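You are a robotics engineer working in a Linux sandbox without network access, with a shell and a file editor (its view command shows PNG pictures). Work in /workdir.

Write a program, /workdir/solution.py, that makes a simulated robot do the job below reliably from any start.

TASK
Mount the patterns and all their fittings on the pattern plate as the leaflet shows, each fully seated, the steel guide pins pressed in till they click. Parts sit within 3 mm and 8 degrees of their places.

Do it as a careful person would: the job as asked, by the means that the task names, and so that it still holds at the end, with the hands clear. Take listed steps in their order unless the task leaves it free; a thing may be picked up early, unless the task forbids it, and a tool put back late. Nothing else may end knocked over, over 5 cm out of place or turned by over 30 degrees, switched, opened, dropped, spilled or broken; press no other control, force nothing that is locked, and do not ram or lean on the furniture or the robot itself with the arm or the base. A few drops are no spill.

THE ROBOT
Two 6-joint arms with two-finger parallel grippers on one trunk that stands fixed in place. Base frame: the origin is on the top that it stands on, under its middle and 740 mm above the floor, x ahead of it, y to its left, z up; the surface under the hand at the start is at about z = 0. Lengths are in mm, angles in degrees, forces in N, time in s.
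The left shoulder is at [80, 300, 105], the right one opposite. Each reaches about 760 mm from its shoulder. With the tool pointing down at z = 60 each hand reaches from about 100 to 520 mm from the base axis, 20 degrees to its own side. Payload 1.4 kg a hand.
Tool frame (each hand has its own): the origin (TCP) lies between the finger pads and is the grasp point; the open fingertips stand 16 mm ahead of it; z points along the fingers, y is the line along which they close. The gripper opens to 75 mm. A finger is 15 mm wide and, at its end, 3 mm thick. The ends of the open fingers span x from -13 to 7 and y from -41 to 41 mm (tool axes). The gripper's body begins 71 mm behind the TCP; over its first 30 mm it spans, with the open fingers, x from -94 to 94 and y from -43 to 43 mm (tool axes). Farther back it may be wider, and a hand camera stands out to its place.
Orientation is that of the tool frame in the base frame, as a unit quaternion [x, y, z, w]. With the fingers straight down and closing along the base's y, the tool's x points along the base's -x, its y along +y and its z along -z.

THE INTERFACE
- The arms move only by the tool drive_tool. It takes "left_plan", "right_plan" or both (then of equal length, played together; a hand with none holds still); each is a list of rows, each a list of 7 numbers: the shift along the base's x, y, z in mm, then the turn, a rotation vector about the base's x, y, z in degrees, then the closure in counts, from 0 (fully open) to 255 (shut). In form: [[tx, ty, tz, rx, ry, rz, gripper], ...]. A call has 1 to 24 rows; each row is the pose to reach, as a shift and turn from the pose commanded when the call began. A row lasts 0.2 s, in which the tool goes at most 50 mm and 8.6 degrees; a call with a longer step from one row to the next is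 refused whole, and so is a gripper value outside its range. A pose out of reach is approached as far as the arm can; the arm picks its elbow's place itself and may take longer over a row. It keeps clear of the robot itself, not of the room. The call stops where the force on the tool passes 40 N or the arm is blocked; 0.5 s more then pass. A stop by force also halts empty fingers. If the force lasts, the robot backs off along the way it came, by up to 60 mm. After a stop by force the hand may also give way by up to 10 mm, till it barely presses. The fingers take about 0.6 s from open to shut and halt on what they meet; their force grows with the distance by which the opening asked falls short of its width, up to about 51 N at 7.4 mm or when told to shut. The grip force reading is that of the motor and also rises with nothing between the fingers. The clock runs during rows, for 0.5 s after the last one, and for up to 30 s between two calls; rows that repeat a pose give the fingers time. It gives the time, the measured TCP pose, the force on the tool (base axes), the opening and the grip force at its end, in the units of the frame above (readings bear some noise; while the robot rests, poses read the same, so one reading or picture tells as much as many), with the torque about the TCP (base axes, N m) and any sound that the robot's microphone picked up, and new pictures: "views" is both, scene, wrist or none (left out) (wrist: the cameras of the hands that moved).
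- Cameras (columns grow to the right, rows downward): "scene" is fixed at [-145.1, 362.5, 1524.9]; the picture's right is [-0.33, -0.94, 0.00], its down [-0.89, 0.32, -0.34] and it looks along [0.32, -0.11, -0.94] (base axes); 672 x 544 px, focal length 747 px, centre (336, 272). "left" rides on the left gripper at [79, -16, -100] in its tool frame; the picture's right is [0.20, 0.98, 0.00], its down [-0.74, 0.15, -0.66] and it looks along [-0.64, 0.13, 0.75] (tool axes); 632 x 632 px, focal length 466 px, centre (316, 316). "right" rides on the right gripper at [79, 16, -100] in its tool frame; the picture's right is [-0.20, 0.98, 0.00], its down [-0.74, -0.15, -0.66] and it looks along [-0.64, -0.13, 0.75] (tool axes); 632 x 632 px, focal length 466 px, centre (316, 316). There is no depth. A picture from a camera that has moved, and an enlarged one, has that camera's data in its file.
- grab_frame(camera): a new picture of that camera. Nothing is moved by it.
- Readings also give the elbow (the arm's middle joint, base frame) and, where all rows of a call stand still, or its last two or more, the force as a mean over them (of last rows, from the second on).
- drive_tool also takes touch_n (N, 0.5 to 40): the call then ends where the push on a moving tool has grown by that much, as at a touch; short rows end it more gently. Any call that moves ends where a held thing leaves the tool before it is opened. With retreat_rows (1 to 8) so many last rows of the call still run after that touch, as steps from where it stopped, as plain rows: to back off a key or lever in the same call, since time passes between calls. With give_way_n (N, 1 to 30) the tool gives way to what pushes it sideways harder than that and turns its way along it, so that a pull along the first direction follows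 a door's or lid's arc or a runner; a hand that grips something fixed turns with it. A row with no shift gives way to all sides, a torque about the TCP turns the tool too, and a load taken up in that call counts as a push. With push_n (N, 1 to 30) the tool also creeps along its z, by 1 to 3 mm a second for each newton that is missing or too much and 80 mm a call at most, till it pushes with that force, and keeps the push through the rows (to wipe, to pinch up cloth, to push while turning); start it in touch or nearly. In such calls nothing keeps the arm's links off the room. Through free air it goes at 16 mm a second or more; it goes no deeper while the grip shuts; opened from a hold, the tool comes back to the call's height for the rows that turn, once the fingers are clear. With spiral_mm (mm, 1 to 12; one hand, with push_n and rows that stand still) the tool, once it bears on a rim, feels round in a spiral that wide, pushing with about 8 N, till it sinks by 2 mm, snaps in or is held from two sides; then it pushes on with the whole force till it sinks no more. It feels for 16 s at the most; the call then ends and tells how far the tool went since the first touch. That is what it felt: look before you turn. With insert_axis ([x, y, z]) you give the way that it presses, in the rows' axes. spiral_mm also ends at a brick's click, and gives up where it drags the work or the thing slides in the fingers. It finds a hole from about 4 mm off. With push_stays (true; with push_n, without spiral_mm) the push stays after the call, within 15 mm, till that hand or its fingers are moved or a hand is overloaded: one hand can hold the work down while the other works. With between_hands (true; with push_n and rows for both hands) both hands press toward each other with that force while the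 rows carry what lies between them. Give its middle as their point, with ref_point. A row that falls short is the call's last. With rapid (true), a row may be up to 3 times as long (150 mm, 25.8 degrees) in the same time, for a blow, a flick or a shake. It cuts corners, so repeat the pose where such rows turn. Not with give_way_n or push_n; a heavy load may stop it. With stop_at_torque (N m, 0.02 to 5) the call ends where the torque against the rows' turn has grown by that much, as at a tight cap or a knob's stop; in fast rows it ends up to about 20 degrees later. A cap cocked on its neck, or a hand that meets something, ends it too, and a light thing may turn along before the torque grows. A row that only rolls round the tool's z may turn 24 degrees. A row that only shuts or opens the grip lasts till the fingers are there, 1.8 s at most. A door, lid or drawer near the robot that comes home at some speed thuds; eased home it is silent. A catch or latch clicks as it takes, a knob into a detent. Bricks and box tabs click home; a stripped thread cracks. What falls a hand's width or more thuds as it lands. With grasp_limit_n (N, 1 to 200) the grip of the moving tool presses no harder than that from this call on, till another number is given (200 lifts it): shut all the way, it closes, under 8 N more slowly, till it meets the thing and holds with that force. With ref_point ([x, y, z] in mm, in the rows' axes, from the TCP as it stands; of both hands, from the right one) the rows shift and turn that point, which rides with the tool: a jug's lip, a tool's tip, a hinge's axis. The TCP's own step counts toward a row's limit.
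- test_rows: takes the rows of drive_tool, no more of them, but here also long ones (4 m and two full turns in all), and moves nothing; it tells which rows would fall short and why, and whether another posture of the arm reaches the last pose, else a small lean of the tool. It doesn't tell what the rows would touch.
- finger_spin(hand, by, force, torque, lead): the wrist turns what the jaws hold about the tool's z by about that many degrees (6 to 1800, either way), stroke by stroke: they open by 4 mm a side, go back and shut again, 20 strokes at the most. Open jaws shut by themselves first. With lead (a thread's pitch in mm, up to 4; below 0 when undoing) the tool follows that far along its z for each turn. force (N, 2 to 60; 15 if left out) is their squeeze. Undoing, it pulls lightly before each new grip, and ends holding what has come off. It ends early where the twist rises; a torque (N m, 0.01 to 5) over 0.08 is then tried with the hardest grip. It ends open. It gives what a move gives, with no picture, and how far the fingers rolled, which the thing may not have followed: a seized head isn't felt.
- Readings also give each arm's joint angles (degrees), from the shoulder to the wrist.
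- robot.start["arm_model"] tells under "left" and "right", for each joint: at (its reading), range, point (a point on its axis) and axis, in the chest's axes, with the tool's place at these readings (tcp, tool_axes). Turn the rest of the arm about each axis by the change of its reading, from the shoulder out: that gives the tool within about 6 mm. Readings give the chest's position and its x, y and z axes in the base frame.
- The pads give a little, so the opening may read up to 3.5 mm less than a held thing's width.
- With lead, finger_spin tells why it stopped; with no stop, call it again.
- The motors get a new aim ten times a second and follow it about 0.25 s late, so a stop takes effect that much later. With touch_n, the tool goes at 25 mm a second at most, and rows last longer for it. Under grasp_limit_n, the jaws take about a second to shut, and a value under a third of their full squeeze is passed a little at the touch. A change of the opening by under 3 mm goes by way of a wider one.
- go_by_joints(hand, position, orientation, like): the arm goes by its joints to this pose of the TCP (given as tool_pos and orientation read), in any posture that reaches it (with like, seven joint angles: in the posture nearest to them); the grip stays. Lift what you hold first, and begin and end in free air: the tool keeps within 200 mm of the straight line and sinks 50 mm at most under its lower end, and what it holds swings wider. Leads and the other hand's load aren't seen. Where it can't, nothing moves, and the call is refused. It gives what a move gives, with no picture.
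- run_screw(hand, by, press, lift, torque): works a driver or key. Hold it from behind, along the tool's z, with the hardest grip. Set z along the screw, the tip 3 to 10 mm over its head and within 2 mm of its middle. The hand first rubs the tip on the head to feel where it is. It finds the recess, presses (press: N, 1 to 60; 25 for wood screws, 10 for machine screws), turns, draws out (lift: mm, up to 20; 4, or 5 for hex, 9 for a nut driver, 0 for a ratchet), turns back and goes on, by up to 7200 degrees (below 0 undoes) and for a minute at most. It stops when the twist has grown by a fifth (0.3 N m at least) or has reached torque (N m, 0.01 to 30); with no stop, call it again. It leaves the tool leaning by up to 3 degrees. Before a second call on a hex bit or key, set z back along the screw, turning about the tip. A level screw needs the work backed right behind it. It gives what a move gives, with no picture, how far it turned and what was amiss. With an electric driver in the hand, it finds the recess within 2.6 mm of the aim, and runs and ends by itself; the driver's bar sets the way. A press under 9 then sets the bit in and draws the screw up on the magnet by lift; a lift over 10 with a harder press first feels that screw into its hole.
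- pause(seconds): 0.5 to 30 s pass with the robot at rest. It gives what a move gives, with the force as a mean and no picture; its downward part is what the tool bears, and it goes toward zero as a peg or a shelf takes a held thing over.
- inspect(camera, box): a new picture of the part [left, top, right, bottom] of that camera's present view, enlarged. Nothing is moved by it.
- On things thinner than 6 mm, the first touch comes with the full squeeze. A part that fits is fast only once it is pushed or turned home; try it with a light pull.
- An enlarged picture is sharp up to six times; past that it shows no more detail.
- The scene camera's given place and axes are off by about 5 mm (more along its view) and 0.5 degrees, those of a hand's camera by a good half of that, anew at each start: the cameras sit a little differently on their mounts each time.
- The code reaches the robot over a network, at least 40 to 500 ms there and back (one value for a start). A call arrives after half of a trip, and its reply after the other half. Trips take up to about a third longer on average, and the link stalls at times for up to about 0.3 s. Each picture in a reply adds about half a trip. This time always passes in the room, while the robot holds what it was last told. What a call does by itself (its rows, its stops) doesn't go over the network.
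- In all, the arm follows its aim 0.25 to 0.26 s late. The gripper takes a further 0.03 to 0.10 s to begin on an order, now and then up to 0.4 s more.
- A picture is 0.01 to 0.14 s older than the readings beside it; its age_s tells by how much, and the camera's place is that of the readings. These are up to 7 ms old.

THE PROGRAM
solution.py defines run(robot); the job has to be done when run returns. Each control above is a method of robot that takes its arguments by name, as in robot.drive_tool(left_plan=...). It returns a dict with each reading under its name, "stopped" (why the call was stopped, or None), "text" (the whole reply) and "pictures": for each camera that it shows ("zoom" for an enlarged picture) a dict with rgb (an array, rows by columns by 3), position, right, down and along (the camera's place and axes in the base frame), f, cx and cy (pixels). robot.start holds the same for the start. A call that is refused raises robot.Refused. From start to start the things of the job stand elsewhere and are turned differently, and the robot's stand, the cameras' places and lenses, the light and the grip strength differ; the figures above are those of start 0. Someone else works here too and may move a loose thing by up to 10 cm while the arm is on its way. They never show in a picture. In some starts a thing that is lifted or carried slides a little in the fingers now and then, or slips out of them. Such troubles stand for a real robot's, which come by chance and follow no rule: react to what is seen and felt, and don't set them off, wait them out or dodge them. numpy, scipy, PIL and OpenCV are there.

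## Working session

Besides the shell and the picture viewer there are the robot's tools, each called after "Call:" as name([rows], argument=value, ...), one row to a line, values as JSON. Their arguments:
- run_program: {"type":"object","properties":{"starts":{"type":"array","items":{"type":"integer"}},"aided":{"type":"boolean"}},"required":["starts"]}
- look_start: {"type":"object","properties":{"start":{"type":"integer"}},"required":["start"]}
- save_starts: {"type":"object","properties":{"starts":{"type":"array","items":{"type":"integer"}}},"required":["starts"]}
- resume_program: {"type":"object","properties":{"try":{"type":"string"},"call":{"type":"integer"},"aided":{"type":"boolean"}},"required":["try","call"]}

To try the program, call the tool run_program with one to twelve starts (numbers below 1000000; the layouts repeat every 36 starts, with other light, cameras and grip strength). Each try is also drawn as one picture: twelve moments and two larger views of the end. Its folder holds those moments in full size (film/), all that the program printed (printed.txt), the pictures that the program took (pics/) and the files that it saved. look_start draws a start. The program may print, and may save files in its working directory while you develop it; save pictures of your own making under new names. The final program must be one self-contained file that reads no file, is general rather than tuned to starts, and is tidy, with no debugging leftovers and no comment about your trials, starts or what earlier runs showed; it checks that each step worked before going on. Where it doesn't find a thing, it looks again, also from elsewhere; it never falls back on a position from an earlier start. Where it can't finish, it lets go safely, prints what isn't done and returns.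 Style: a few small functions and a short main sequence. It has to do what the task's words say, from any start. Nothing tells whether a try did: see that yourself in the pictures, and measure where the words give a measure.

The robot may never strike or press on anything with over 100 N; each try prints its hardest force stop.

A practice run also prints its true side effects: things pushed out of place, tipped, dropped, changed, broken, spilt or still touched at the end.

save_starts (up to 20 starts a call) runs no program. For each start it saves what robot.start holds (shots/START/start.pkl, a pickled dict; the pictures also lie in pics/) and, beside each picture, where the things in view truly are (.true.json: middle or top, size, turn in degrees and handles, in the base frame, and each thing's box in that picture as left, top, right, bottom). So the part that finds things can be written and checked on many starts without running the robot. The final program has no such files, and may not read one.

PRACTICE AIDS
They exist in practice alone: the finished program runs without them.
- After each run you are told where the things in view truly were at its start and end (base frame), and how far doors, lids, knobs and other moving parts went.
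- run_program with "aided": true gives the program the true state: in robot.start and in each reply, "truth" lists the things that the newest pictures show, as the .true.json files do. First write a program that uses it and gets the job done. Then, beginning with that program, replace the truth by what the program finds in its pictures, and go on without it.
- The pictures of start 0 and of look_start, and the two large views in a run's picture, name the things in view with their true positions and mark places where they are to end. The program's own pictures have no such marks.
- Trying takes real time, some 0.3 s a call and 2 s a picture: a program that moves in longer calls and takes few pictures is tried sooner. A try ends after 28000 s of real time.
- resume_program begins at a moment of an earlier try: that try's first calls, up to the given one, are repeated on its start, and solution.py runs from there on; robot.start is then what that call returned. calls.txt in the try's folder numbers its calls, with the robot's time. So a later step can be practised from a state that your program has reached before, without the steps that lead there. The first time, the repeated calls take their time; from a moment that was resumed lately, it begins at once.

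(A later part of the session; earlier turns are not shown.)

```bash
cd /workdir; cat src/a_geom.py src/b_shapes.py
```

```text
"""Mount the patterns and their fittings on the pattern plate, in the leaflet's order.

Lengths are in mm and angles in degrees. A pose is a 4 x 4 matrix; joints are
(yaw, shoulder, elbow, wrist pitch, wrist swing, roll).
"""
from collections import Counter
from dataclasses import dataclass, replace
from functools import cache, cached_property
from itertools import chain, islice, product

import cv2
import numpy as np
from numpy.linalg import inv, norm
from scipy.optimize import least_squares
from scipy.spatial import ConvexHull
from scipy.spatial.transform import Rotation

# ---------------------------------------------------------------- geometry

X, Y, Z = 0, 1, 2


def rot(axis, degrees):
    """Rotation matrices about one axis, for any array of angles."""
    angle = np.radians(degrees)
    i, j = (axis + 1) % 3, (axis + 2) % 3
    R = np.zeros(np.shape(angle) + (3, 3))
    R[..., axis, axis] = 1
    R[..., i, i] = R[..., j, j] = np.cos(angle)
    R[..., j, i], R[..., i, j] = np.sin(angle), -np.sin(angle)
    return R


def pose(p=(0, 0, 0), R=np.eye(3)):
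    T = np.zeros(np.broadcast_shapes(np.shape(R)[:-2], np.shape(p)[:-1]) + (4, 4))
    T[..., :3, :3], T[..., :3, 3], T[..., 3, 3] = R, p, 1
    return T


def flat(x, y, z=0, yaw=0):
    return pose((x, y, z), rot(Z, yaw))


def lifted(T, dz):
    return pose(np.multiply.outer(dz, (0, 0, 1))) @ T


def apply(T, points):
    return np.asarray(points, float) @ np.swapaxes(T[..., :3, :3], -1, -2) + T[..., None, :3, 3]


def twist(d):
    """The pose of a shift and a rotation vector."""
    d = np.asarray(d, float)
    return pose(d[..., :3], Rotation.from_rotvec(d[..., 3:], degrees=True).as_matrix())


def untwist(T):
    return np.concatenate([T[..., :3, 3], Rotation.from_matrix(T[..., :3, :3]).as_rotvec(degrees=True)], -1)


def gap(A, B):
    """Shift and turn from pose A to pose B, in the axes they are given in."""
    return untwist(pose(B[..., :3, 3] - A[..., :3, 3], B[..., :3, :3] @ np.swapaxes(A[..., :3, :3], -1, -2)))


def yaw_of(T):
    return np.degrees(np.arctan2(T[0, 1] * -1, T[1, 1]))


# -------------------------------------------------------------- kinematics

SHOULDER, UPPER_ARM, FOREARM, WRIST, HAND = (20, 0, 105), 264, (-60, 0, 245), 74, (44, 0, 166.3)


def links(q):
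    """Poses of upper arm, forearm, wrist and tool in the frame of an arm's foot."""
    q = np.asarray(q, float)
    upper = pose(R=rot(Z, q[..., 0])) @ pose(SHOULDER, rot(Y, q[..., 1]))
    fore = upper @ pose((0, 0, UPPER_ARM), rot(Y, q[..., 2]))
    wrist = fore @ pose(FOREARM, rot(Y, q[..., 3]))
    return upper, fore, wrist, wrist @ pose((0, 0, WRIST), rot(X, q[..., 4]) @ rot(Z, q[..., 5])) @ pose(HAND)


def joints_for(T):
    """Joints that put the tool at T, in the frame of an arm's foot; NaN where it is too far."""
    R = T[..., :3, :3]
    w = T[..., :3, 3] - R @ HAND
    yaw = np.degrees(np.arctan2(w[..., 1], w[..., 0]))
    M = rot(Z, -yaw) @ R
    pitch = np.arctan2(M[..., 0, 2], M[..., 2, 2]) % (2 * np.pi)
    r = np.hypot(w[..., 0], w[..., 1]) - SHOULDER[0] - WRIST * np.sin(pitch)
    z = w[..., 2] - SHOULDER[2] - WRIST * np.cos(pitch)
    fore = norm(FOREARM)
    cosine = (r * r + z * z - UPPER_ARM ** 2 - fore ** 2) / (2 * UPPER_ARM * fore)
    bend = np.arccos(np.where(abs(cosine) < 1, cosine, np.nan))
    shoulder = np.arctan2(r, z) - np.arctan2(fore * np.sin(bend), UPPER_ARM + fore * np.cos(bend))
    elbow = bend + np.arctan2(-FOREARM[0], FOREARM[2])
    swing, roll = np.arcsin(np.clip(-M[..., 1, 2], -1, 1)), np.arctan2(M[..., 1, 0], M[..., 1, 1])
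    return np.degrees(np.stack([np.radians(yaw), shoulder, elbow, pitch - shoulder - elbow, swing, roll], -1))


def pointing(yaw, tilt):
    """Fingers down, leaning by tilt toward the heading yaw, and closing across it."""
    return rot(Z, yaw) @ rot(Y, 180 - np.asarray(tilt))


# ------------------------------------------------------------------ shapes

PLATE_TOP, RECESS_FLOOR, PLAY, RACK_TOP = 20, 14, 0.85, 20
RING = rot(Z, np.arange(0, 360, 10))[:, :, X]


def circle(x, y, radius, z=0):
    return RING * radius + (x, y, z)


def hull(points):
    return cv2.convexHull(points[:, :2].astype(np.float32), returnPoints=False)[:, 0]


def box(x, y, length, width, corner=0.01):
    """The four corner circles of a rounded rectangle."""
    return [(x + i * (length / 2 - corner), y + j * (width / 2 - corner), corner) for i in (-1, 1) for j in (-1, 1)]


def border(circles, grow=0):
    """The convex outline round some circles, counter-clockwise."""
    points = np.vstack([circle(x, y, r + grow) for x, y, r in circles])
    return points[hull(points)]


def slab(circles, top, bottom=0, bevel=1):
    return np.vstack([border(circles, grow) + (0, 0, z) for grow, z in ((0, bottom), (0, top - bevel), (-bevel, top))])


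def lathe(*profile):
    return np.vstack([circle(0, 0, r, z) for r, z in profile])


def arch(radius, width, bottom, top):
    half = circle(0, 0, radius)[:19]
    side = np.vstack([np.c_[half[:, X], half[:, Z], half[:, Y] + top - radius], [(-radius, 0, bottom), (radius, 0, bottom)]])
    return np.vstack([side + (0, y, 0) for y in (-width / 2, width / 2)])


def pin(colour, radius, *profile):
    peg = profile[0][1]
    return Shape(colour, [lathe(*profile), lathe((radius - 1, 0), (radius, 1), (radius, peg))], None, 0, peg)


@dataclass
class Shape:
    colour: str
    solids: list  # convex point sets, the foot at z = 0
    hole: tuple = None  # x, z and radius of the mouth of its hole
    symmetry: int = 360  # the least turn after which it looks the same; 0 if it is round
    peg: float = 0  # the length of its peg, if it is a pin

    @cached_property
    def corners(self):
        points = np.vstack(self.solids)
        return points[ConvexHull(points).vertices]

    @cached_property
    def faces(self):
        """For each solid, the planes round it."""
        return [np.unique(ConvexHull(solid).equations.round(3), axis=0) for solid in self.solids]

    @cached_property
    def centre(self):
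        return (self.corners.min(0) + self.corners.max(0)) / 2

    @cached_property
    def probes(self):
        """Its corners, and points round its foot."""
        foot = self.corners[hull(self.corners[:, :2])] * (1, 1, 0)
        return np.vstack([self.corners[::3], between(foot, *along(foot, 6))[:0 if self.peg else None]])

    @cached_property
    def stances(self):
        """Its poses at rest on a level, with its centre over the origin: upright, and for a pin lying."""
        turns = [np.eye(3)]
        if self.peg:
            (shoulder, low), (tip, high) = self.solids[0][[0, len(RING)]][:, [X, Z]]
            turns.append(rot(Y, 90 + np.degrees(np.arctan2(shoulder - tip, high - low))))
        return [pose(np.append(-(R @ self.centre)[:2], -(self.corners @ R[Z]).min()), R) for R in turns]


SHAPES = {
    "sprue base": Shape("yellow", [slab([(0, 0, 23)], 25)], (0, 25, 7), 0),
    "runner bar": Shape("yellow", [slab(box(-8.5, 0, 124, 18, 1.2), 20, 0, 1.5), slab([(53.5, 0, 17)], 23)], (53.5, 23, 7)),
    "gate block": Shape("yellow", [slab(box(0, 0, 18, 26, 1.2), 18)], None, 180),
    "flange pattern": Shape("red", [slab([(0, 0, 26), (37, 0, 11), (-37, 0, 11)], 18), slab([(0, 0, 19)], 34, 18),
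                                    slab([(37, 0, 7.3)], 21, 18), slab([(-37, 0, 7.3)], 21, 18)], (0, 34, 7), 180),
    "wheel pattern": Shape("red", [slab([(0, 0, 28)], 28, 0, 2), slab([(0, 0, 14)], 31, 27)], (0, 31, 7), 0),
    "bearing pattern": Shape("red", [slab(box(0, 0, 92, 36, 1.2), 16), arch(24, 29.6, 16, 50),
                                     slab([(36.6, 0, 7)], 20, 16), slab([(-36.6, 0, 7)], 20, 16)], None, 180),
    "lever pattern": Shape("red", [slab([(-22.5, 0, 22), (32.5, 0, 12)], 18), slab([(-22.5, 0, 17)], 31, 18),
                                   slab([(32.5, 0, 8.4)], 24.5, 18)], (-22.5, 31, 7)),
    "core print": pin("black", 6.2, (11.5, 11), (10.5, 30), (9.5, 31)),
    "sprue pin": pin("green", 6.2, (13.5, 11), (10.5, 80), (9.5, 81)),
    "riser pin": pin("blue", 6.2, (15, 11), (13.5, 53), (11, 59), (6, 61.5), (1, 62)),
    "guide pin": pin("steel", 5, (8, 12), (8, 52), (4, 64)),
    "bush": Shape("black", [slab([(0, 0, 14)], 14.5)], (0, 14.5, 5.7), 0),
    "plate": Shape("white", [slab(box(0, 0, 380, 220), PLATE_TOP, 0, 0)]),
    "rack": Shape("wood", [slab(box(0, 0, 253, 122), RACK_TOP, 0, 0)], None, 180),
    "leaflet": Shape("white", [np.array([(147 * s, y, 263 * s) for s in (k / 20, (k + 1) / 20) for y in (-210, 210)])
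                               for k in range(20)] + [slab(box(95, 0, 190, 420), 3, 0, 0)]),
}
RACK_HOLES = [(x, y, RACK_TOP) for x in (-97.5, -32.5, 32.5, 97.5) for y in (-32.5, 32.5)]
BUSHES = [(163, 83), (-163, -83)]

# Where the parts of leaflet steps 2 to 4 lie on the plate: x, y and turn.
RECESSES = [
    ("runner bar", 94.5, 0, 0), ("runner bar", -94.5, 0, 180), ("sprue base", 0, 0, 0),
    ("flange pattern", -78, 62, 0), ("wheel pattern", 78, 64, 0),
    ("bearing pattern", -78, -55, 0), ("lever pattern", 100.5, -58.5, 0),
    *[("gate block", x, y, 0) for x in (-78, 78) for y in (-22.8, 22.8)],
]
WANTED = Counter(kind for kind, *_ in RECESSES) + Counter({"core print": 3, "sprue pin": 1, "riser pin": 2, "guide pin": 2})


def along(polygon, step):
    """Evenly spaced places on a closed polygon: for each, its side and how far along it lies."""
    lengths = norm(np.roll(polygon, -1, 0) - polygon, axis=1) + 1e-9
    ends = np.cumsum(lengths)
    places = np.arange(step / 2, ends[-1], step)
    side = np.searchsorted(ends, places)
    return side, 1 - (ends[side] - places) / lengths[side]


def between(polygon, side, share):
    return polygon[side] + (np.roll(polygon, -1, 0) - polygon)[side] * share[:, None]


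def normals(polygon):
    """Outward normals of the sides of a counter-clockwise polygon."""
    d = (np.roll(polygon, -1, 0) - polygon)[:, :2]
    return np.c_[d[:, Y], -d[:, X]] / (norm(d, axis=1, keepdims=True) + 1e-9)


def outside(polygon, points):
    """About how far the points lie outside a convex polygon; negative inside."""
    n = normals(polygon)
    return (points[:, :2] @ n.T - (n * polygon[:, :2]).sum(1)).max(1)


def recess_edge():
    """Points round the blue recess in the plate's top, and their outward directions."""
    feet = [apply(flat(x, y, 0, turn), solid[solid[:, Z] == 0])
            for kind, x, y, turn in RECESSES for solid in SHAPES[kind].solids]
    outlines = [border([(x, y, PLAY) for x, y, _ in foot]) for foot in feet if len(foot)]
    points, outward = [], []
    for outline in outlines:
        side, share = along(outline, 3)
        p = between(outline, side, share)
        free = np.all([outside(other, p) > 2 for other in outlines if other is not outline], 0)
        points.append(p[free] + (0, 0, PLATE_TOP))
        outward.append(normals(outline)[side][free])
    return np.vstack(points), np.pad(np.vstack(outward), ((0, 0), (0, 1)))


RECESS_EDGE, RECESS_OUTWARD = recess_edge()


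@dataclass(eq=False)
class Thing:
    kind: str
    pose: np.ndarray
    floor: float = -10  # what lies below this height is sunk into something
    score: float = 0

    @property
    def shape(self):
        return SHAPES[self.kind]

    @property
    def solids(self):
        return [apply(self.pose, solid) for solid in self.shape.solids]

    @property
    def middle(self):
        return apply(self.pose, [self.shape.centre])[0]

    @property
    def corners(self):
        return apply(self.pose, self.shape.corners)


def block(xs, ys, z):
    return [(x, y, z) for x in xs for y in ys]


def gripper_solids(opening):
    """The fingers and the body of a gripper in its tool frame, as pairs of rectangles."""
    cuts = [(16, -9, 3), (-12, -32, 8), (-59, -90, 25)]
    fingers = [[block((back, 5), (side * opening / 2, side * (opening / 2 + thick)), z) for z, back, thick in pair]
               for side in (-1, 1) for pair in (cuts[:2], cuts[1:])]
    half = max(45, opening / 2 + 32)
    return np.array(fingers + [[block((-100, 6), (-half, half), z) for z in (-59, -95)]], float)
```

```bash
cd /workdir; cat src/c_vision.py src/d_arm.py
```

```text
# ------------------------------------------------------------------ vision


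def tint(rgb, colour):
    """How strongly pixels show a colour: about 0 for the table, 1 or more for a part."""
    r, g, b = np.moveaxis(np.log(rgb + 8), -1, 0)
    if colour == "red":
        return (r - g - 0.3) / 0.6
    if colour == "yellow":
        return (g - b - 0.3) / 0.7
    if colour == "blue":
        return (b - r + 0.1) / 0.5
    if colour == "green":
        return (g - r + 0.1) / 0.7
    if colour == "black":
        return -r
    if colour == "wood":
        return 2 * r - b
    return g + (b - r)


class View:
    """A picture with the true pose of its camera."""

    def __init__(self, picture, camera):
        self.rgb = cv2.GaussianBlur(picture["rgb"].astype(np.float32), (0, 0), 0.7)
        self.focal, self.centre = picture["f"], np.array([picture["cx"], picture["cy"]]) - 0.5
        self.camera = camera
        self.open = np.ones(self.rgb.shape[:2], np.uint8)

    def local(self, points):
        return (points - self.camera[:3, 3]) @ self.camera[:3, :3]

    def pixels(self, local):
        return self.centre + self.focal * local[..., :2] / np.maximum(local[..., 2:], 5)

    def project(self, points):
        return self.pixels(self.local(points))

    def ground(self, uv, z):
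        """Where the rays of these pixels meet the level z."""
        rays = np.insert((np.asarray(uv) - self.centre) / self.focal, 2, 1, -1) @ self.camera[:3, :3].T
        return self.camera[:3, 3] + rays * (z - self.camera[Z, 3]) / np.minimum(rays[..., 2:], -1e-3)

    def paint(self, image, solids, value, margin=0):
        for solid in solids:
            local = self.local(solid.reshape(-1, 3))
            ahead, behind = local[local[:, Z] > 20], local[local[:, Z] <= 20, None]
            if len(ahead):
                cut = ahead + (behind - ahead) * (20 - ahead[:, Z:]) / (behind - ahead)[..., Z:]
                uv = self.pixels(np.vstack([ahead, *cut])).clip(-8000, 8000)
                corners = np.round(uv[hull(uv)] * 4).astype(np.int32)
                cv2.fillConvexPoly(image, corners, value, shift=2)
                if margin:
                    cv2.polylines(image, [corners], True, value, 2 * margin, shift=2)
        return image


def read(image, uv, smooth=cv2.INTER_NEAREST):
    """The image's values at these pixels; 0 beyond its edge."""
    flat_uv = uv.reshape(-1, uv.shape[-2], 2).astype(np.float32)
    return cv2.remap(image, flat_uv, None, smooth).reshape(uv.shape[:-1] + image.shape[2:])


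@dataclass
class Edges:
    points: np.ndarray  # in the thing's own frame
    outward: np.ndarray  # in the picture
    coloured: np.ndarray  # whether the thing's colour ends there


def part_edges(view, thing):
    """A thing's silhouette and its bore, without the rims of tops that are seen so flat that they mirror."""
    shape, eye = thing.shape, (inv(thing.pose) @ view.camera)[:3, 3]
    curves = shape.solids + ([circle(shape.hole[0], 0, shape.hole[2], shape.hole[1] - 0.5)] if shape.hole else [])
    pixels = [view.project(apply(thing.pose, curve)) for curve in curves]
    orders = [hull(uv) for uv in pixels]
    polygons = [uv[order] for uv, order in zip(pixels, orders)]
    rows = []
    for k, polygon in enumerate(polygons):
        side, share = along(polygon, np.clip(np.ptp(polygon, axis=0).max() / 30, 1.5, 4))
        solid = k < len(shape.solids)
        free = np.ones(len(side), bool)
        for j in range(len(shape.solids) * solid):
            free &= (j == k) | (outside(polygons[j], between(polygon, side, share)) > 1)
        coloured = solid and shape.colour != "steel" and (k == 0 or shape.hole is not None or shape.symmetry > 0)
        points = between(curves[k][orders[k]], side, share)
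        steepness = (eye - points)[:, Z] / norm(eye - points, axis=1)
        free &= (abs(steepness - 0.22) > 0.22) | (points[:, Z] < curves[k][:, Z].max() - 1.6)
        rows.append(np.c_[points, normals(polygon)[side], np.full(len(side), coloured)][free])
    rows = np.vstack(rows)
    rows = rows[apply(thing.pose, rows[:, :3])[:, Z] > thing.floor]
    return Edges(rows[:, :3], rows[:, 3:5], rows[:, 5] > 0)


def plate_edges(view, plate):
    """The recess and the rim of the plate's top."""
    rim = border(box(0, 0, 380, 220))
    side, share = along(rim, 6)
    points = np.vstack([RECESS_EDGE, between(rim, side, share) + (0, 0, PLATE_TOP)])
    outward = np.vstack([RECESS_OUTWARD, np.pad(normals(rim)[side], ((0, 0), (0, 1)))])
    tangent = view.project(apply(plate.pose, points + outward @ rot(Z, 90))) - view.project(apply(plate.pose, points))
    tangent /= norm(tangent, axis=1, keepdims=True) + 1e-9
    return Edges(points, np.c_[tangent[:, Y], -tangent[:, X]], np.arange(len(points)) < len(RECESS_EDGE))


def edge_offsets(view, uv, edges, colour, reach):
    """How far outward the picture's edge lies from each pixel, and whether there is one."""
    steps = np.arange(-reach - 3, reach + 3.1, 0.5)
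    profile = read(view.rgb, uv[:, None] + edges.outward[:, None] * steps[:, None], cv2.INTER_LINEAR)
    light = (profile + 30) ** 2.3
    slope = 43 * norm(np.gradient(light, axis=1), axis=2) / light.mean((1, 2))[:, None]
    shade = tint(profile, colour)
    ends = np.clip((np.roll(shade, 5, 1) - np.roll(shade, -5, 1)) / 0.4, 0, 1)
    peak = (slope >= np.roll(slope, 1, 1)) & (slope >= np.roll(slope, -1, 1)) & (abs(steps) <= reach)
    worth = peak * np.minimum(slope, 4) * np.where(edges.coloured[:, None], ends, 1)
    best = (worth * np.exp(-(steps / reach) ** 2)).argmax(1).clip(1, len(steps) - 2)
    before, at, after = (slope[np.arange(len(uv)), best + k] for k in (-1, 0, 1))
    offset = steps[best] + 0.5 * np.clip((before - after) / (2 * (before - 2 * at + after) - 1e-6), -1, 1)
    return offset, worth[np.arange(len(uv)), best] > 1


def unhidden(view, thing, others):
    """A map of where a thing's outline is hidden (0), has its own colour behind it (1), or stands out (2)."""
    others, mask = [t for t in others if t is not thing], 2 * view.open
    view.paint(mask, [solid for t in others if t.shape.colour == thing.shape.colour for solid in t.solids], 1)
    points = np.vstack([view.camera[:3, 3], np.maximum(thing.corners, (-np.inf, -np.inf, thing.floor))])
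    for other in others:
        local = np.insert(apply(inv(other.pose), points), 3, 1, 1)
        view.paint(mask, [solid for solid, faces in zip(other.solids, other.shape.faces) if (local @ faces.T).min(0).max() < -2], 0)
    return cv2.erode(mask * view.open, np.ones((5, 5)), borderValue=0)


def edge_pulls(view, thing, visible, reach, axes):
    """For each visible point of a thing's outline: how a move of the thing shifts it, and where the edge lies."""
    edges = (plate_edges if thing.kind == "plate" else part_edges)(view, thing)
    points = apply(thing.pose, edges.points)
    if not len(points):
        return np.zeros((0, 10))
    uv, local = view.project(points), view.local(points)
    sight = read(visible, uv)
    edges.coloured &= sight == 2
    offset, found = edge_offsets(view, uv, edges, "blue" if thing.kind == "plate" else thing.shape.colour, reach)
    counted = edges.coloured | (thing.shape.colour == "steel")
    pull = np.c_[edges.outward, -(edges.outward * local[:, :2]).sum(1) / local[:, Z]] * view.focal / local[:, 2:]
    pull = pull @ view.camera[:3, :3].T @ axes[:3, :3]
    rows = np.c_[pull, np.radians(np.cross(apply(inv(axes), points), pull)), offset, found & (counted | (reach < 6)),
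                 counted, np.maximum(1, 0.5 * view.focal / local[:, Z])]
    return rows[(sight > 0) & (local[:, Z] > 30)]


@dataclass
class Fit:
    move: np.ndarray
    count: int  # points of the outline that lie on an edge in the picture
    misses: int  # points that should do so, but don't
    spread: np.ndarray  # covariance of shift and turn

    @property
    def share(self):
        return self.count / max(self.count + self.misses, 1)


def fit(view, things, sigma, reach, axes=None, others=()):
    """The move that puts the outlines of some things, together, onto the edges in the picture.

    sigma tells how far they may be off, as shift and turn in the frame `axes`.
    """
    axes = pose(things[0].middle) if axes is None else axes
    masks = [unhidden(view, thing, others) for thing in things]
    prior, moved, move = np.diag(1 / np.square(sigma, dtype=float)), np.zeros(6), np.eye(4)
    for reach in [*np.geomspace(reach, 2, 2 + int(np.log2(reach))), 2]:
        rows = np.vstack([edge_pulls(view, replace(t, pose=move @ t.pose), m, reach, axes) for t, m in zip(things, masks)])
        if len(rows) < 8:
            return Fit(np.eye(4), 0, 0, inv(prior))
        J, (offset, found, counted, tolerance) = rows[:, :6], rows[:, 6:].T
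        step = np.zeros(6)
        for scale in np.maximum(reach / np.array([1, 2, 3, 4, 4]), 0.6):
            weight = found / (1 + ((offset - J @ step) / scale) ** 2) ** 2 / (2 * scale) ** 2
            information = J.T @ (J * weight[:, None]) + prior
            step = np.linalg.solve(information, J.T @ (weight * offset) - prior @ moved)
        moved += step
        move = axes @ twist(moved) @ inv(axes)
    on_edge = found * (abs(offset - J @ step) < tolerance)
    return Fit(move, int(on_edge @ counted), int((1 - on_edge) @ counted), inv(information))


def best_fit(view, thing, starts, sigma, reach, axes=None, others=()):
    """The best of the fits of a thing that begin with one of some moves; of like ones the first."""
    others, fits = [t for t in others if t is not thing], []
    for start in starts:
        found = fit(view, [replace(thing, pose=start @ thing.pose)], sigma, reach, axes, others)
        fits.append(replace(found, move=found.move @ start))
    return fits[np.argmax([f.share * min(f.count / 40, 1) - 0.03 * (k > 0) for k, f in enumerate(fits)])]


def along_sight(view, thing, distances):
    """Shifts that bring a thing nearer to the camera."""
    ray = view.camera[:3, 3] - thing.middle
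    return pose(np.outer(distances, ray / norm(ray)))


def contrast(view, image, poses, inner, outer):
    """For each pose, by how much the image is higher at the inner points than at the outer ones."""
    scores = []
    for chunk in np.array_split(poses, 1 + len(poses) // 2000):
        within, beyond = (view.project(apply(chunk, points)) for points in (inner, outer))
        steps = (read(image, within) - read(image, beyond)).clip(-0.6, 0.6)
        scores.append((steps * read(view.open, within) * read(view.open, beyond)).mean(1))
    return np.concatenate(scores)


def recess_match(view, poses):
    blue = cv2.GaussianBlur(tint(view.rgb, "blue").clip(0, 1), (0, 0), 2)
    return contrast(view, blue, poses, *((RECESS_EDGE + RECESS_OUTWARD * d)[::4] for d in (-5, 6)))


def leaflet_match(view, poses):
    slope = pose(R=rot(Y, -60.8))
    sheet = border(box(150, 0, 300, 420))
    side, share = along(sheet, 30)
    edge, outward = between(sheet, side, share), np.pad(normals(sheet)[side], ((0, 0), (0, 1)))
    return contrast(view, tint(view.rgb, "white"), poses, *(apply(slope, edge + outward * d) for d in (-9, 9)))


def grid(*ranges):
    """All combinations of values from the ranges, each given as first, last and step."""
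    return np.stack(np.meshgrid(*[np.arange(a, b + step / 2, step) for a, b, step in ranges]), -1).reshape(-1, len(ranges))


def best_place(view, kind, match, guesses):
    """The thing at the best of some guesses (x, y, turn), refined."""
    for finer in (np.zeros((1, 3)), grid((-14, 14, 2), (-14, 14, 2), (-4, 4, 1))):
        guesses = guesses + finer
        poses = pose(np.insert(guesses[:, :2], 2, 0, 1), rot(Z, guesses[:, 2]))
        scores = match(view, poses)
        guesses = guesses[[scores.argmax()]]
    return Thing(kind, poses[scores.argmax()], score=scores.max())


def find_plate(view):
    """The plate's rough pose, sought round the blue in the picture."""
    places = np.insert(grid((150, 620, 8), (-600, 600, 8)), 2, PLATE_TOP, 1)
    blue = read(tint(view.rgb, "blue") * view.open, view.project(places))
    places = places[np.argsort(-blue)[:500], :2]
    return best_place(view, "plate", recess_match, np.array([(x, y, yaw) for x, y in places for yaw in range(0, 360, 5)]))


def find_leaflet(view):
    return best_place(view, "leaflet", leaflet_match, grid((450, 750, 12), (-600, 600, 12), (-24, 24, 4)))


def find_table(view):
    """How far the wooden top reaches: lowest and highest x and y."""
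    xs, ys = np.arange(-400, 1300, 10), np.arange(-1400, 1400, 10)
    uv = view.project(np.stack(np.broadcast_arrays(xs[:, None], ys, 0), -1))
    chroma = np.diff(np.log(read(view.rgb, uv) + 8), axis=2)
    near = chroma[(xs > 0) & (xs < 500)][:, abs(ys) < 400].reshape(-1, 2)
    wood = norm(chroma - np.median(near[near.sum(1) < -0.25], 0), axis=2) < 0.11
    wood = cv2.morphologyEx(wood.astype(np.uint8), cv2.MORPH_OPEN, np.ones((3, 3)))
    spans = [values[wood.sum(axis) > 18] for values, axis in ((xs, 1), (ys, 0))]
    return np.array([max(np.split(span, 1 + np.flatnonzero(np.diff(span) > 250)), key=len)[[0, -1]] for span in spans]).T


# -------------------------------------------------------------------- arms

STIFFNESS = np.array([1.4, 1.4, 1.4, 0.175, 0.175, 0.175])  # of the joints, in N m per degree
TREMBLE = np.array([0.5, 1.2, -1.7, 1.1, 0.6, 0.6])  # a swing of the aim that breaks their friction
TUCKED = np.array([0, -20, 85, 70, 0, 0])
WIDE_OPEN = 75
RANDOM = np.random.default_rng(0)


class Failure(Exception):
    """A step did not work; it may be tried again."""


def camera_pose(picture):
    axes = np.array([picture["right"], picture["down"], picture["along"]]).T
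    return pose(picture["position"], Rotation.from_matrix(axes).as_matrix())


def column(x, y, radius, bottom, top):
    return lathe((radius, bottom), (radius, top))[::3] + (x, y, 0)


class Arm:
    """One arm, with the errors of its foot, its joints and its camera mount as far as they are known."""

    def __init__(self, robot, name):
        self.robot, self.name = robot, name
        self.side = 1 if name == "left" else -1
        self.foot = pose((60, 300 * self.side, 0))
        self.low = np.array([-160 - 12 * self.side, -88, 8, -86, -87, -117])
        self.high = np.array([160 - 12 * self.side, 116, 173, 86, 87, 117])
        model = robot.start["arm_model"][name]
        tool = pose(np.add(model["tcp"], robot.start["chest position"]), np.transpose(model["tool_axes"]))
        self.lens = robot.start["pictures"][name]
        self.mount = twist(untwist(inv(tool) @ camera_pose(self.lens)))
        self.errors = np.zeros(18)
        self.note(robot.start)
        self.aim, self.rest, self.opening = self.q, self.q, WIDE_OPEN
        self.held = None  # the thing in the hand
        self.taken = self.hold = np.eye(4)  # its pose in the tool frame: as it was taken, and as last seen
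        self.proof = 0  # on how many points of its outline that rests

    def note(self, reply):
        a, s = reply[self.name + "_joint angles"], self.side
        rough = links([-s * a[0], a[1], a[3], a[4], s * (90 - a[5]), -s * a[6]])[3]
        self.q = joints_for(pose(reply[self.name + "_tool_pos"] - self.foot[:3, 3], rough[:3, :3]))
        self.width = reply[self.name + "_grip_width"]
        self.reply = reply

    def frames(self, q, errors=None):
        errors = self.errors if errors is None else errors
        return [self.foot @ twist(errors[:6]) @ T for T in links(q + errors[6:12])]

    def tool(self, q=None):
        return self.frames(self.q if q is None else q)[3]

    def camera(self, q, errors=None):
        errors = self.errors if errors is None else errors
        return self.frames(q, errors)[3] @ self.mount @ twist(errors[12:])

    def joints(self, T, spare=3):
        """Joint readings at which the tool is truly at T; NaN where it can't be."""
        q = joints_for(inv(self.foot @ twist(self.errors[:6])) @ T) - self.errors[6:12]
        return np.where(((q > self.low + spare) & (q < self.high - spare)).all(-1, keepdims=True), q, np.nan)

    def solids(self, q):
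        """Rough solids round the arm, for what it hides and what it may bump."""
        upper, fore, wrist, tool = self.frames(q)
        return [apply(upper, column(0, 0, 55, -45, 300)), apply(fore, column(-35, 0, 62, -35, 270)),
                apply(wrist, column(0, 0, 50, -30, 95)), apply(tool, column(-44, 0, 36, -200, -95)),
                apply(tool, column(88, -18 * self.side, 20, -132, -96))]

    def drive(self, path):
        """Send the joints through the path, a row for each entry."""
        for first in range(0, len(path), 24):
            rows = path[first:first + 24]
            closure = np.clip(3.4 * (WIDE_OPEN - self.opening), 0, 255)
            plan = np.c_[gap(links(self.aim)[3], links(rows)[3]), np.full(len(rows), closure)]
            self.note(self.robot.drive_tool(**{self.name + "_plan": plan.tolist()}))
            halted = self.reply["stopped"] or "out of reach" in self.reply["text"]
            self.aim = self.q if halted else rows[-1]
            if self.held and self.width < 6:
                raise Failure("it slipped out of the fingers")
            if halted:
                raise Failure("the arm was stopped short")

    def follow(self, *legs, speed=40, rest=2):
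        """Run along joint paths one after the other, easing in and out of each."""
        rows, start = [], self.aim
        for leg in legs:
            leg = np.vstack([start, leg])
            dense = blend(leg, np.linspace(0, len(leg) - 1, 200))
            T = links(dense)[3]
            steps = gap(T[:-1], T[1:])
            loads = [norm(steps[:, :3], axis=1) / speed, norm(steps[:, 3:], axis=1) / 7, abs(np.diff(dense, axis=0)).max(1) / 7]
            effort = np.cumsum(np.r_[0, np.max(loads, 0) + 1e-6])
            ramp = np.arange(int(effort[-1] + 1.2) + (2 if effort[-1] > 1 else 0))
            pace = np.minimum(np.minimum(ramp, ramp[::-1]) + 1, 3)
            rows.append(blend(dense, np.interp(np.cumsum(pace) / pace.sum() * effort[-1], effort, np.arange(200))))
            start = leg[-1]
        self.drive(np.vstack(rows + [start] * rest))

    def line(self, T, shares):
        """Joints on the straight way from the aim to T."""
        here = self.tool(self.aim)
        steps = gap(here, T) * shares[:, None]
        path = self.joints(pose(here[:3, 3] + steps[:, :3], twist(steps)[:, :3, :3] @ here[:3, :3]), 0)
        if np.isnan(path).any():
            raise Failure("the hand can't reach there")
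        return path

    def glide(self, *poses):
        """Move the tool straight through some poses."""
        for T in poses:
            self.follow(self.line(T, np.linspace(0.2, 1, 5)), rest=0)

    def withdraw(self):
        """Lift the tool a little: straight up where the arm can, else by folding it."""
        try:
            self.glide(lifted(self.tool(), 30))
        except Failure:
            self.follow(self.q + (TUCKED - self.q) * (0, 0.12, 0.04, 0.06, 0, 0))

    def creep(self, T, moving=3, strong=2, fading=10):
        """Move the tool to T over some rows, with a tremble that is strong at first and then fades."""
        rows = np.arange(strong + fading)
        swing = (-1) ** rows * np.interp(rows, (strong, rows[-1]), (1, 0))
        self.drive(self.line(T, np.minimum((rows + 1) / moving, 1)) + np.outer(swing, TREMBLE))

    def settle(self, T, tolerance, tries=3):
        """Creep to T in free air, and learn from where the arm comes to rest how far it sags."""
        for _ in range(tries):
            self.creep(T)
            miss = gap(self.tool(), T)
            print("      settle", miss)  #DBG
            self.aim = self.aim + (self.q - self.aim) * (0.9 if norm(miss[:3]) > 2 else 0.6)
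            if norm(miss[:3] * (1, 1, 0.7)) < tolerance:
                return

    def pressing(self, T, point, force):
        """The aim with which the tool, held up at T, presses straight down at a point."""
        q = self.joints(T, 0)
        levers = (apply(self.tool(q + 0.01 * np.eye(6)) @ inv(T), [point])[:, 0, Z] - point[Z]) / np.radians(10)
        return self.tool(q - force * levers / STIFFNESS)

    def grip(self, opening):
        self.opening = opening
        self.drive(np.array([self.aim] * 2))

    def blank_view(self, q):
        """What the open hand's camera would have before it with these joints, but for the picture."""
        view = View(self.lens, self.camera(q))
        view.paint(view.open, apply(self.tool(q), gripper_solids(WIDE_OPEN)), 0)
        return view

    def look(self, others=()):
        """A picture of the hand's camera, in which the robot itself is masked."""
        picture = self.robot.grab_frame(camera=self.name)["pictures"][self.name]
        self.q = joints_for(inv(self.foot) @ camera_pose(picture) @ inv(self.mount))
        view = View(picture, self.camera(self.q))
        view.arm, view.q = self, self.q
        if self.held:
            self.held.pose = self.tool() @ self.hold
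        view.paint(view.open, apply(self.tool(), gripper_solids(self.width)), 0, 3)
        view.paint(view.open, self.solids(self.q)[:1] + list(others), 0)
        return view


def blend(path, at):
    """Points of a path at fractional indices."""
    return np.stack([np.interp(at, np.arange(len(path)), values) for values in np.transpose(path)], -1)
```

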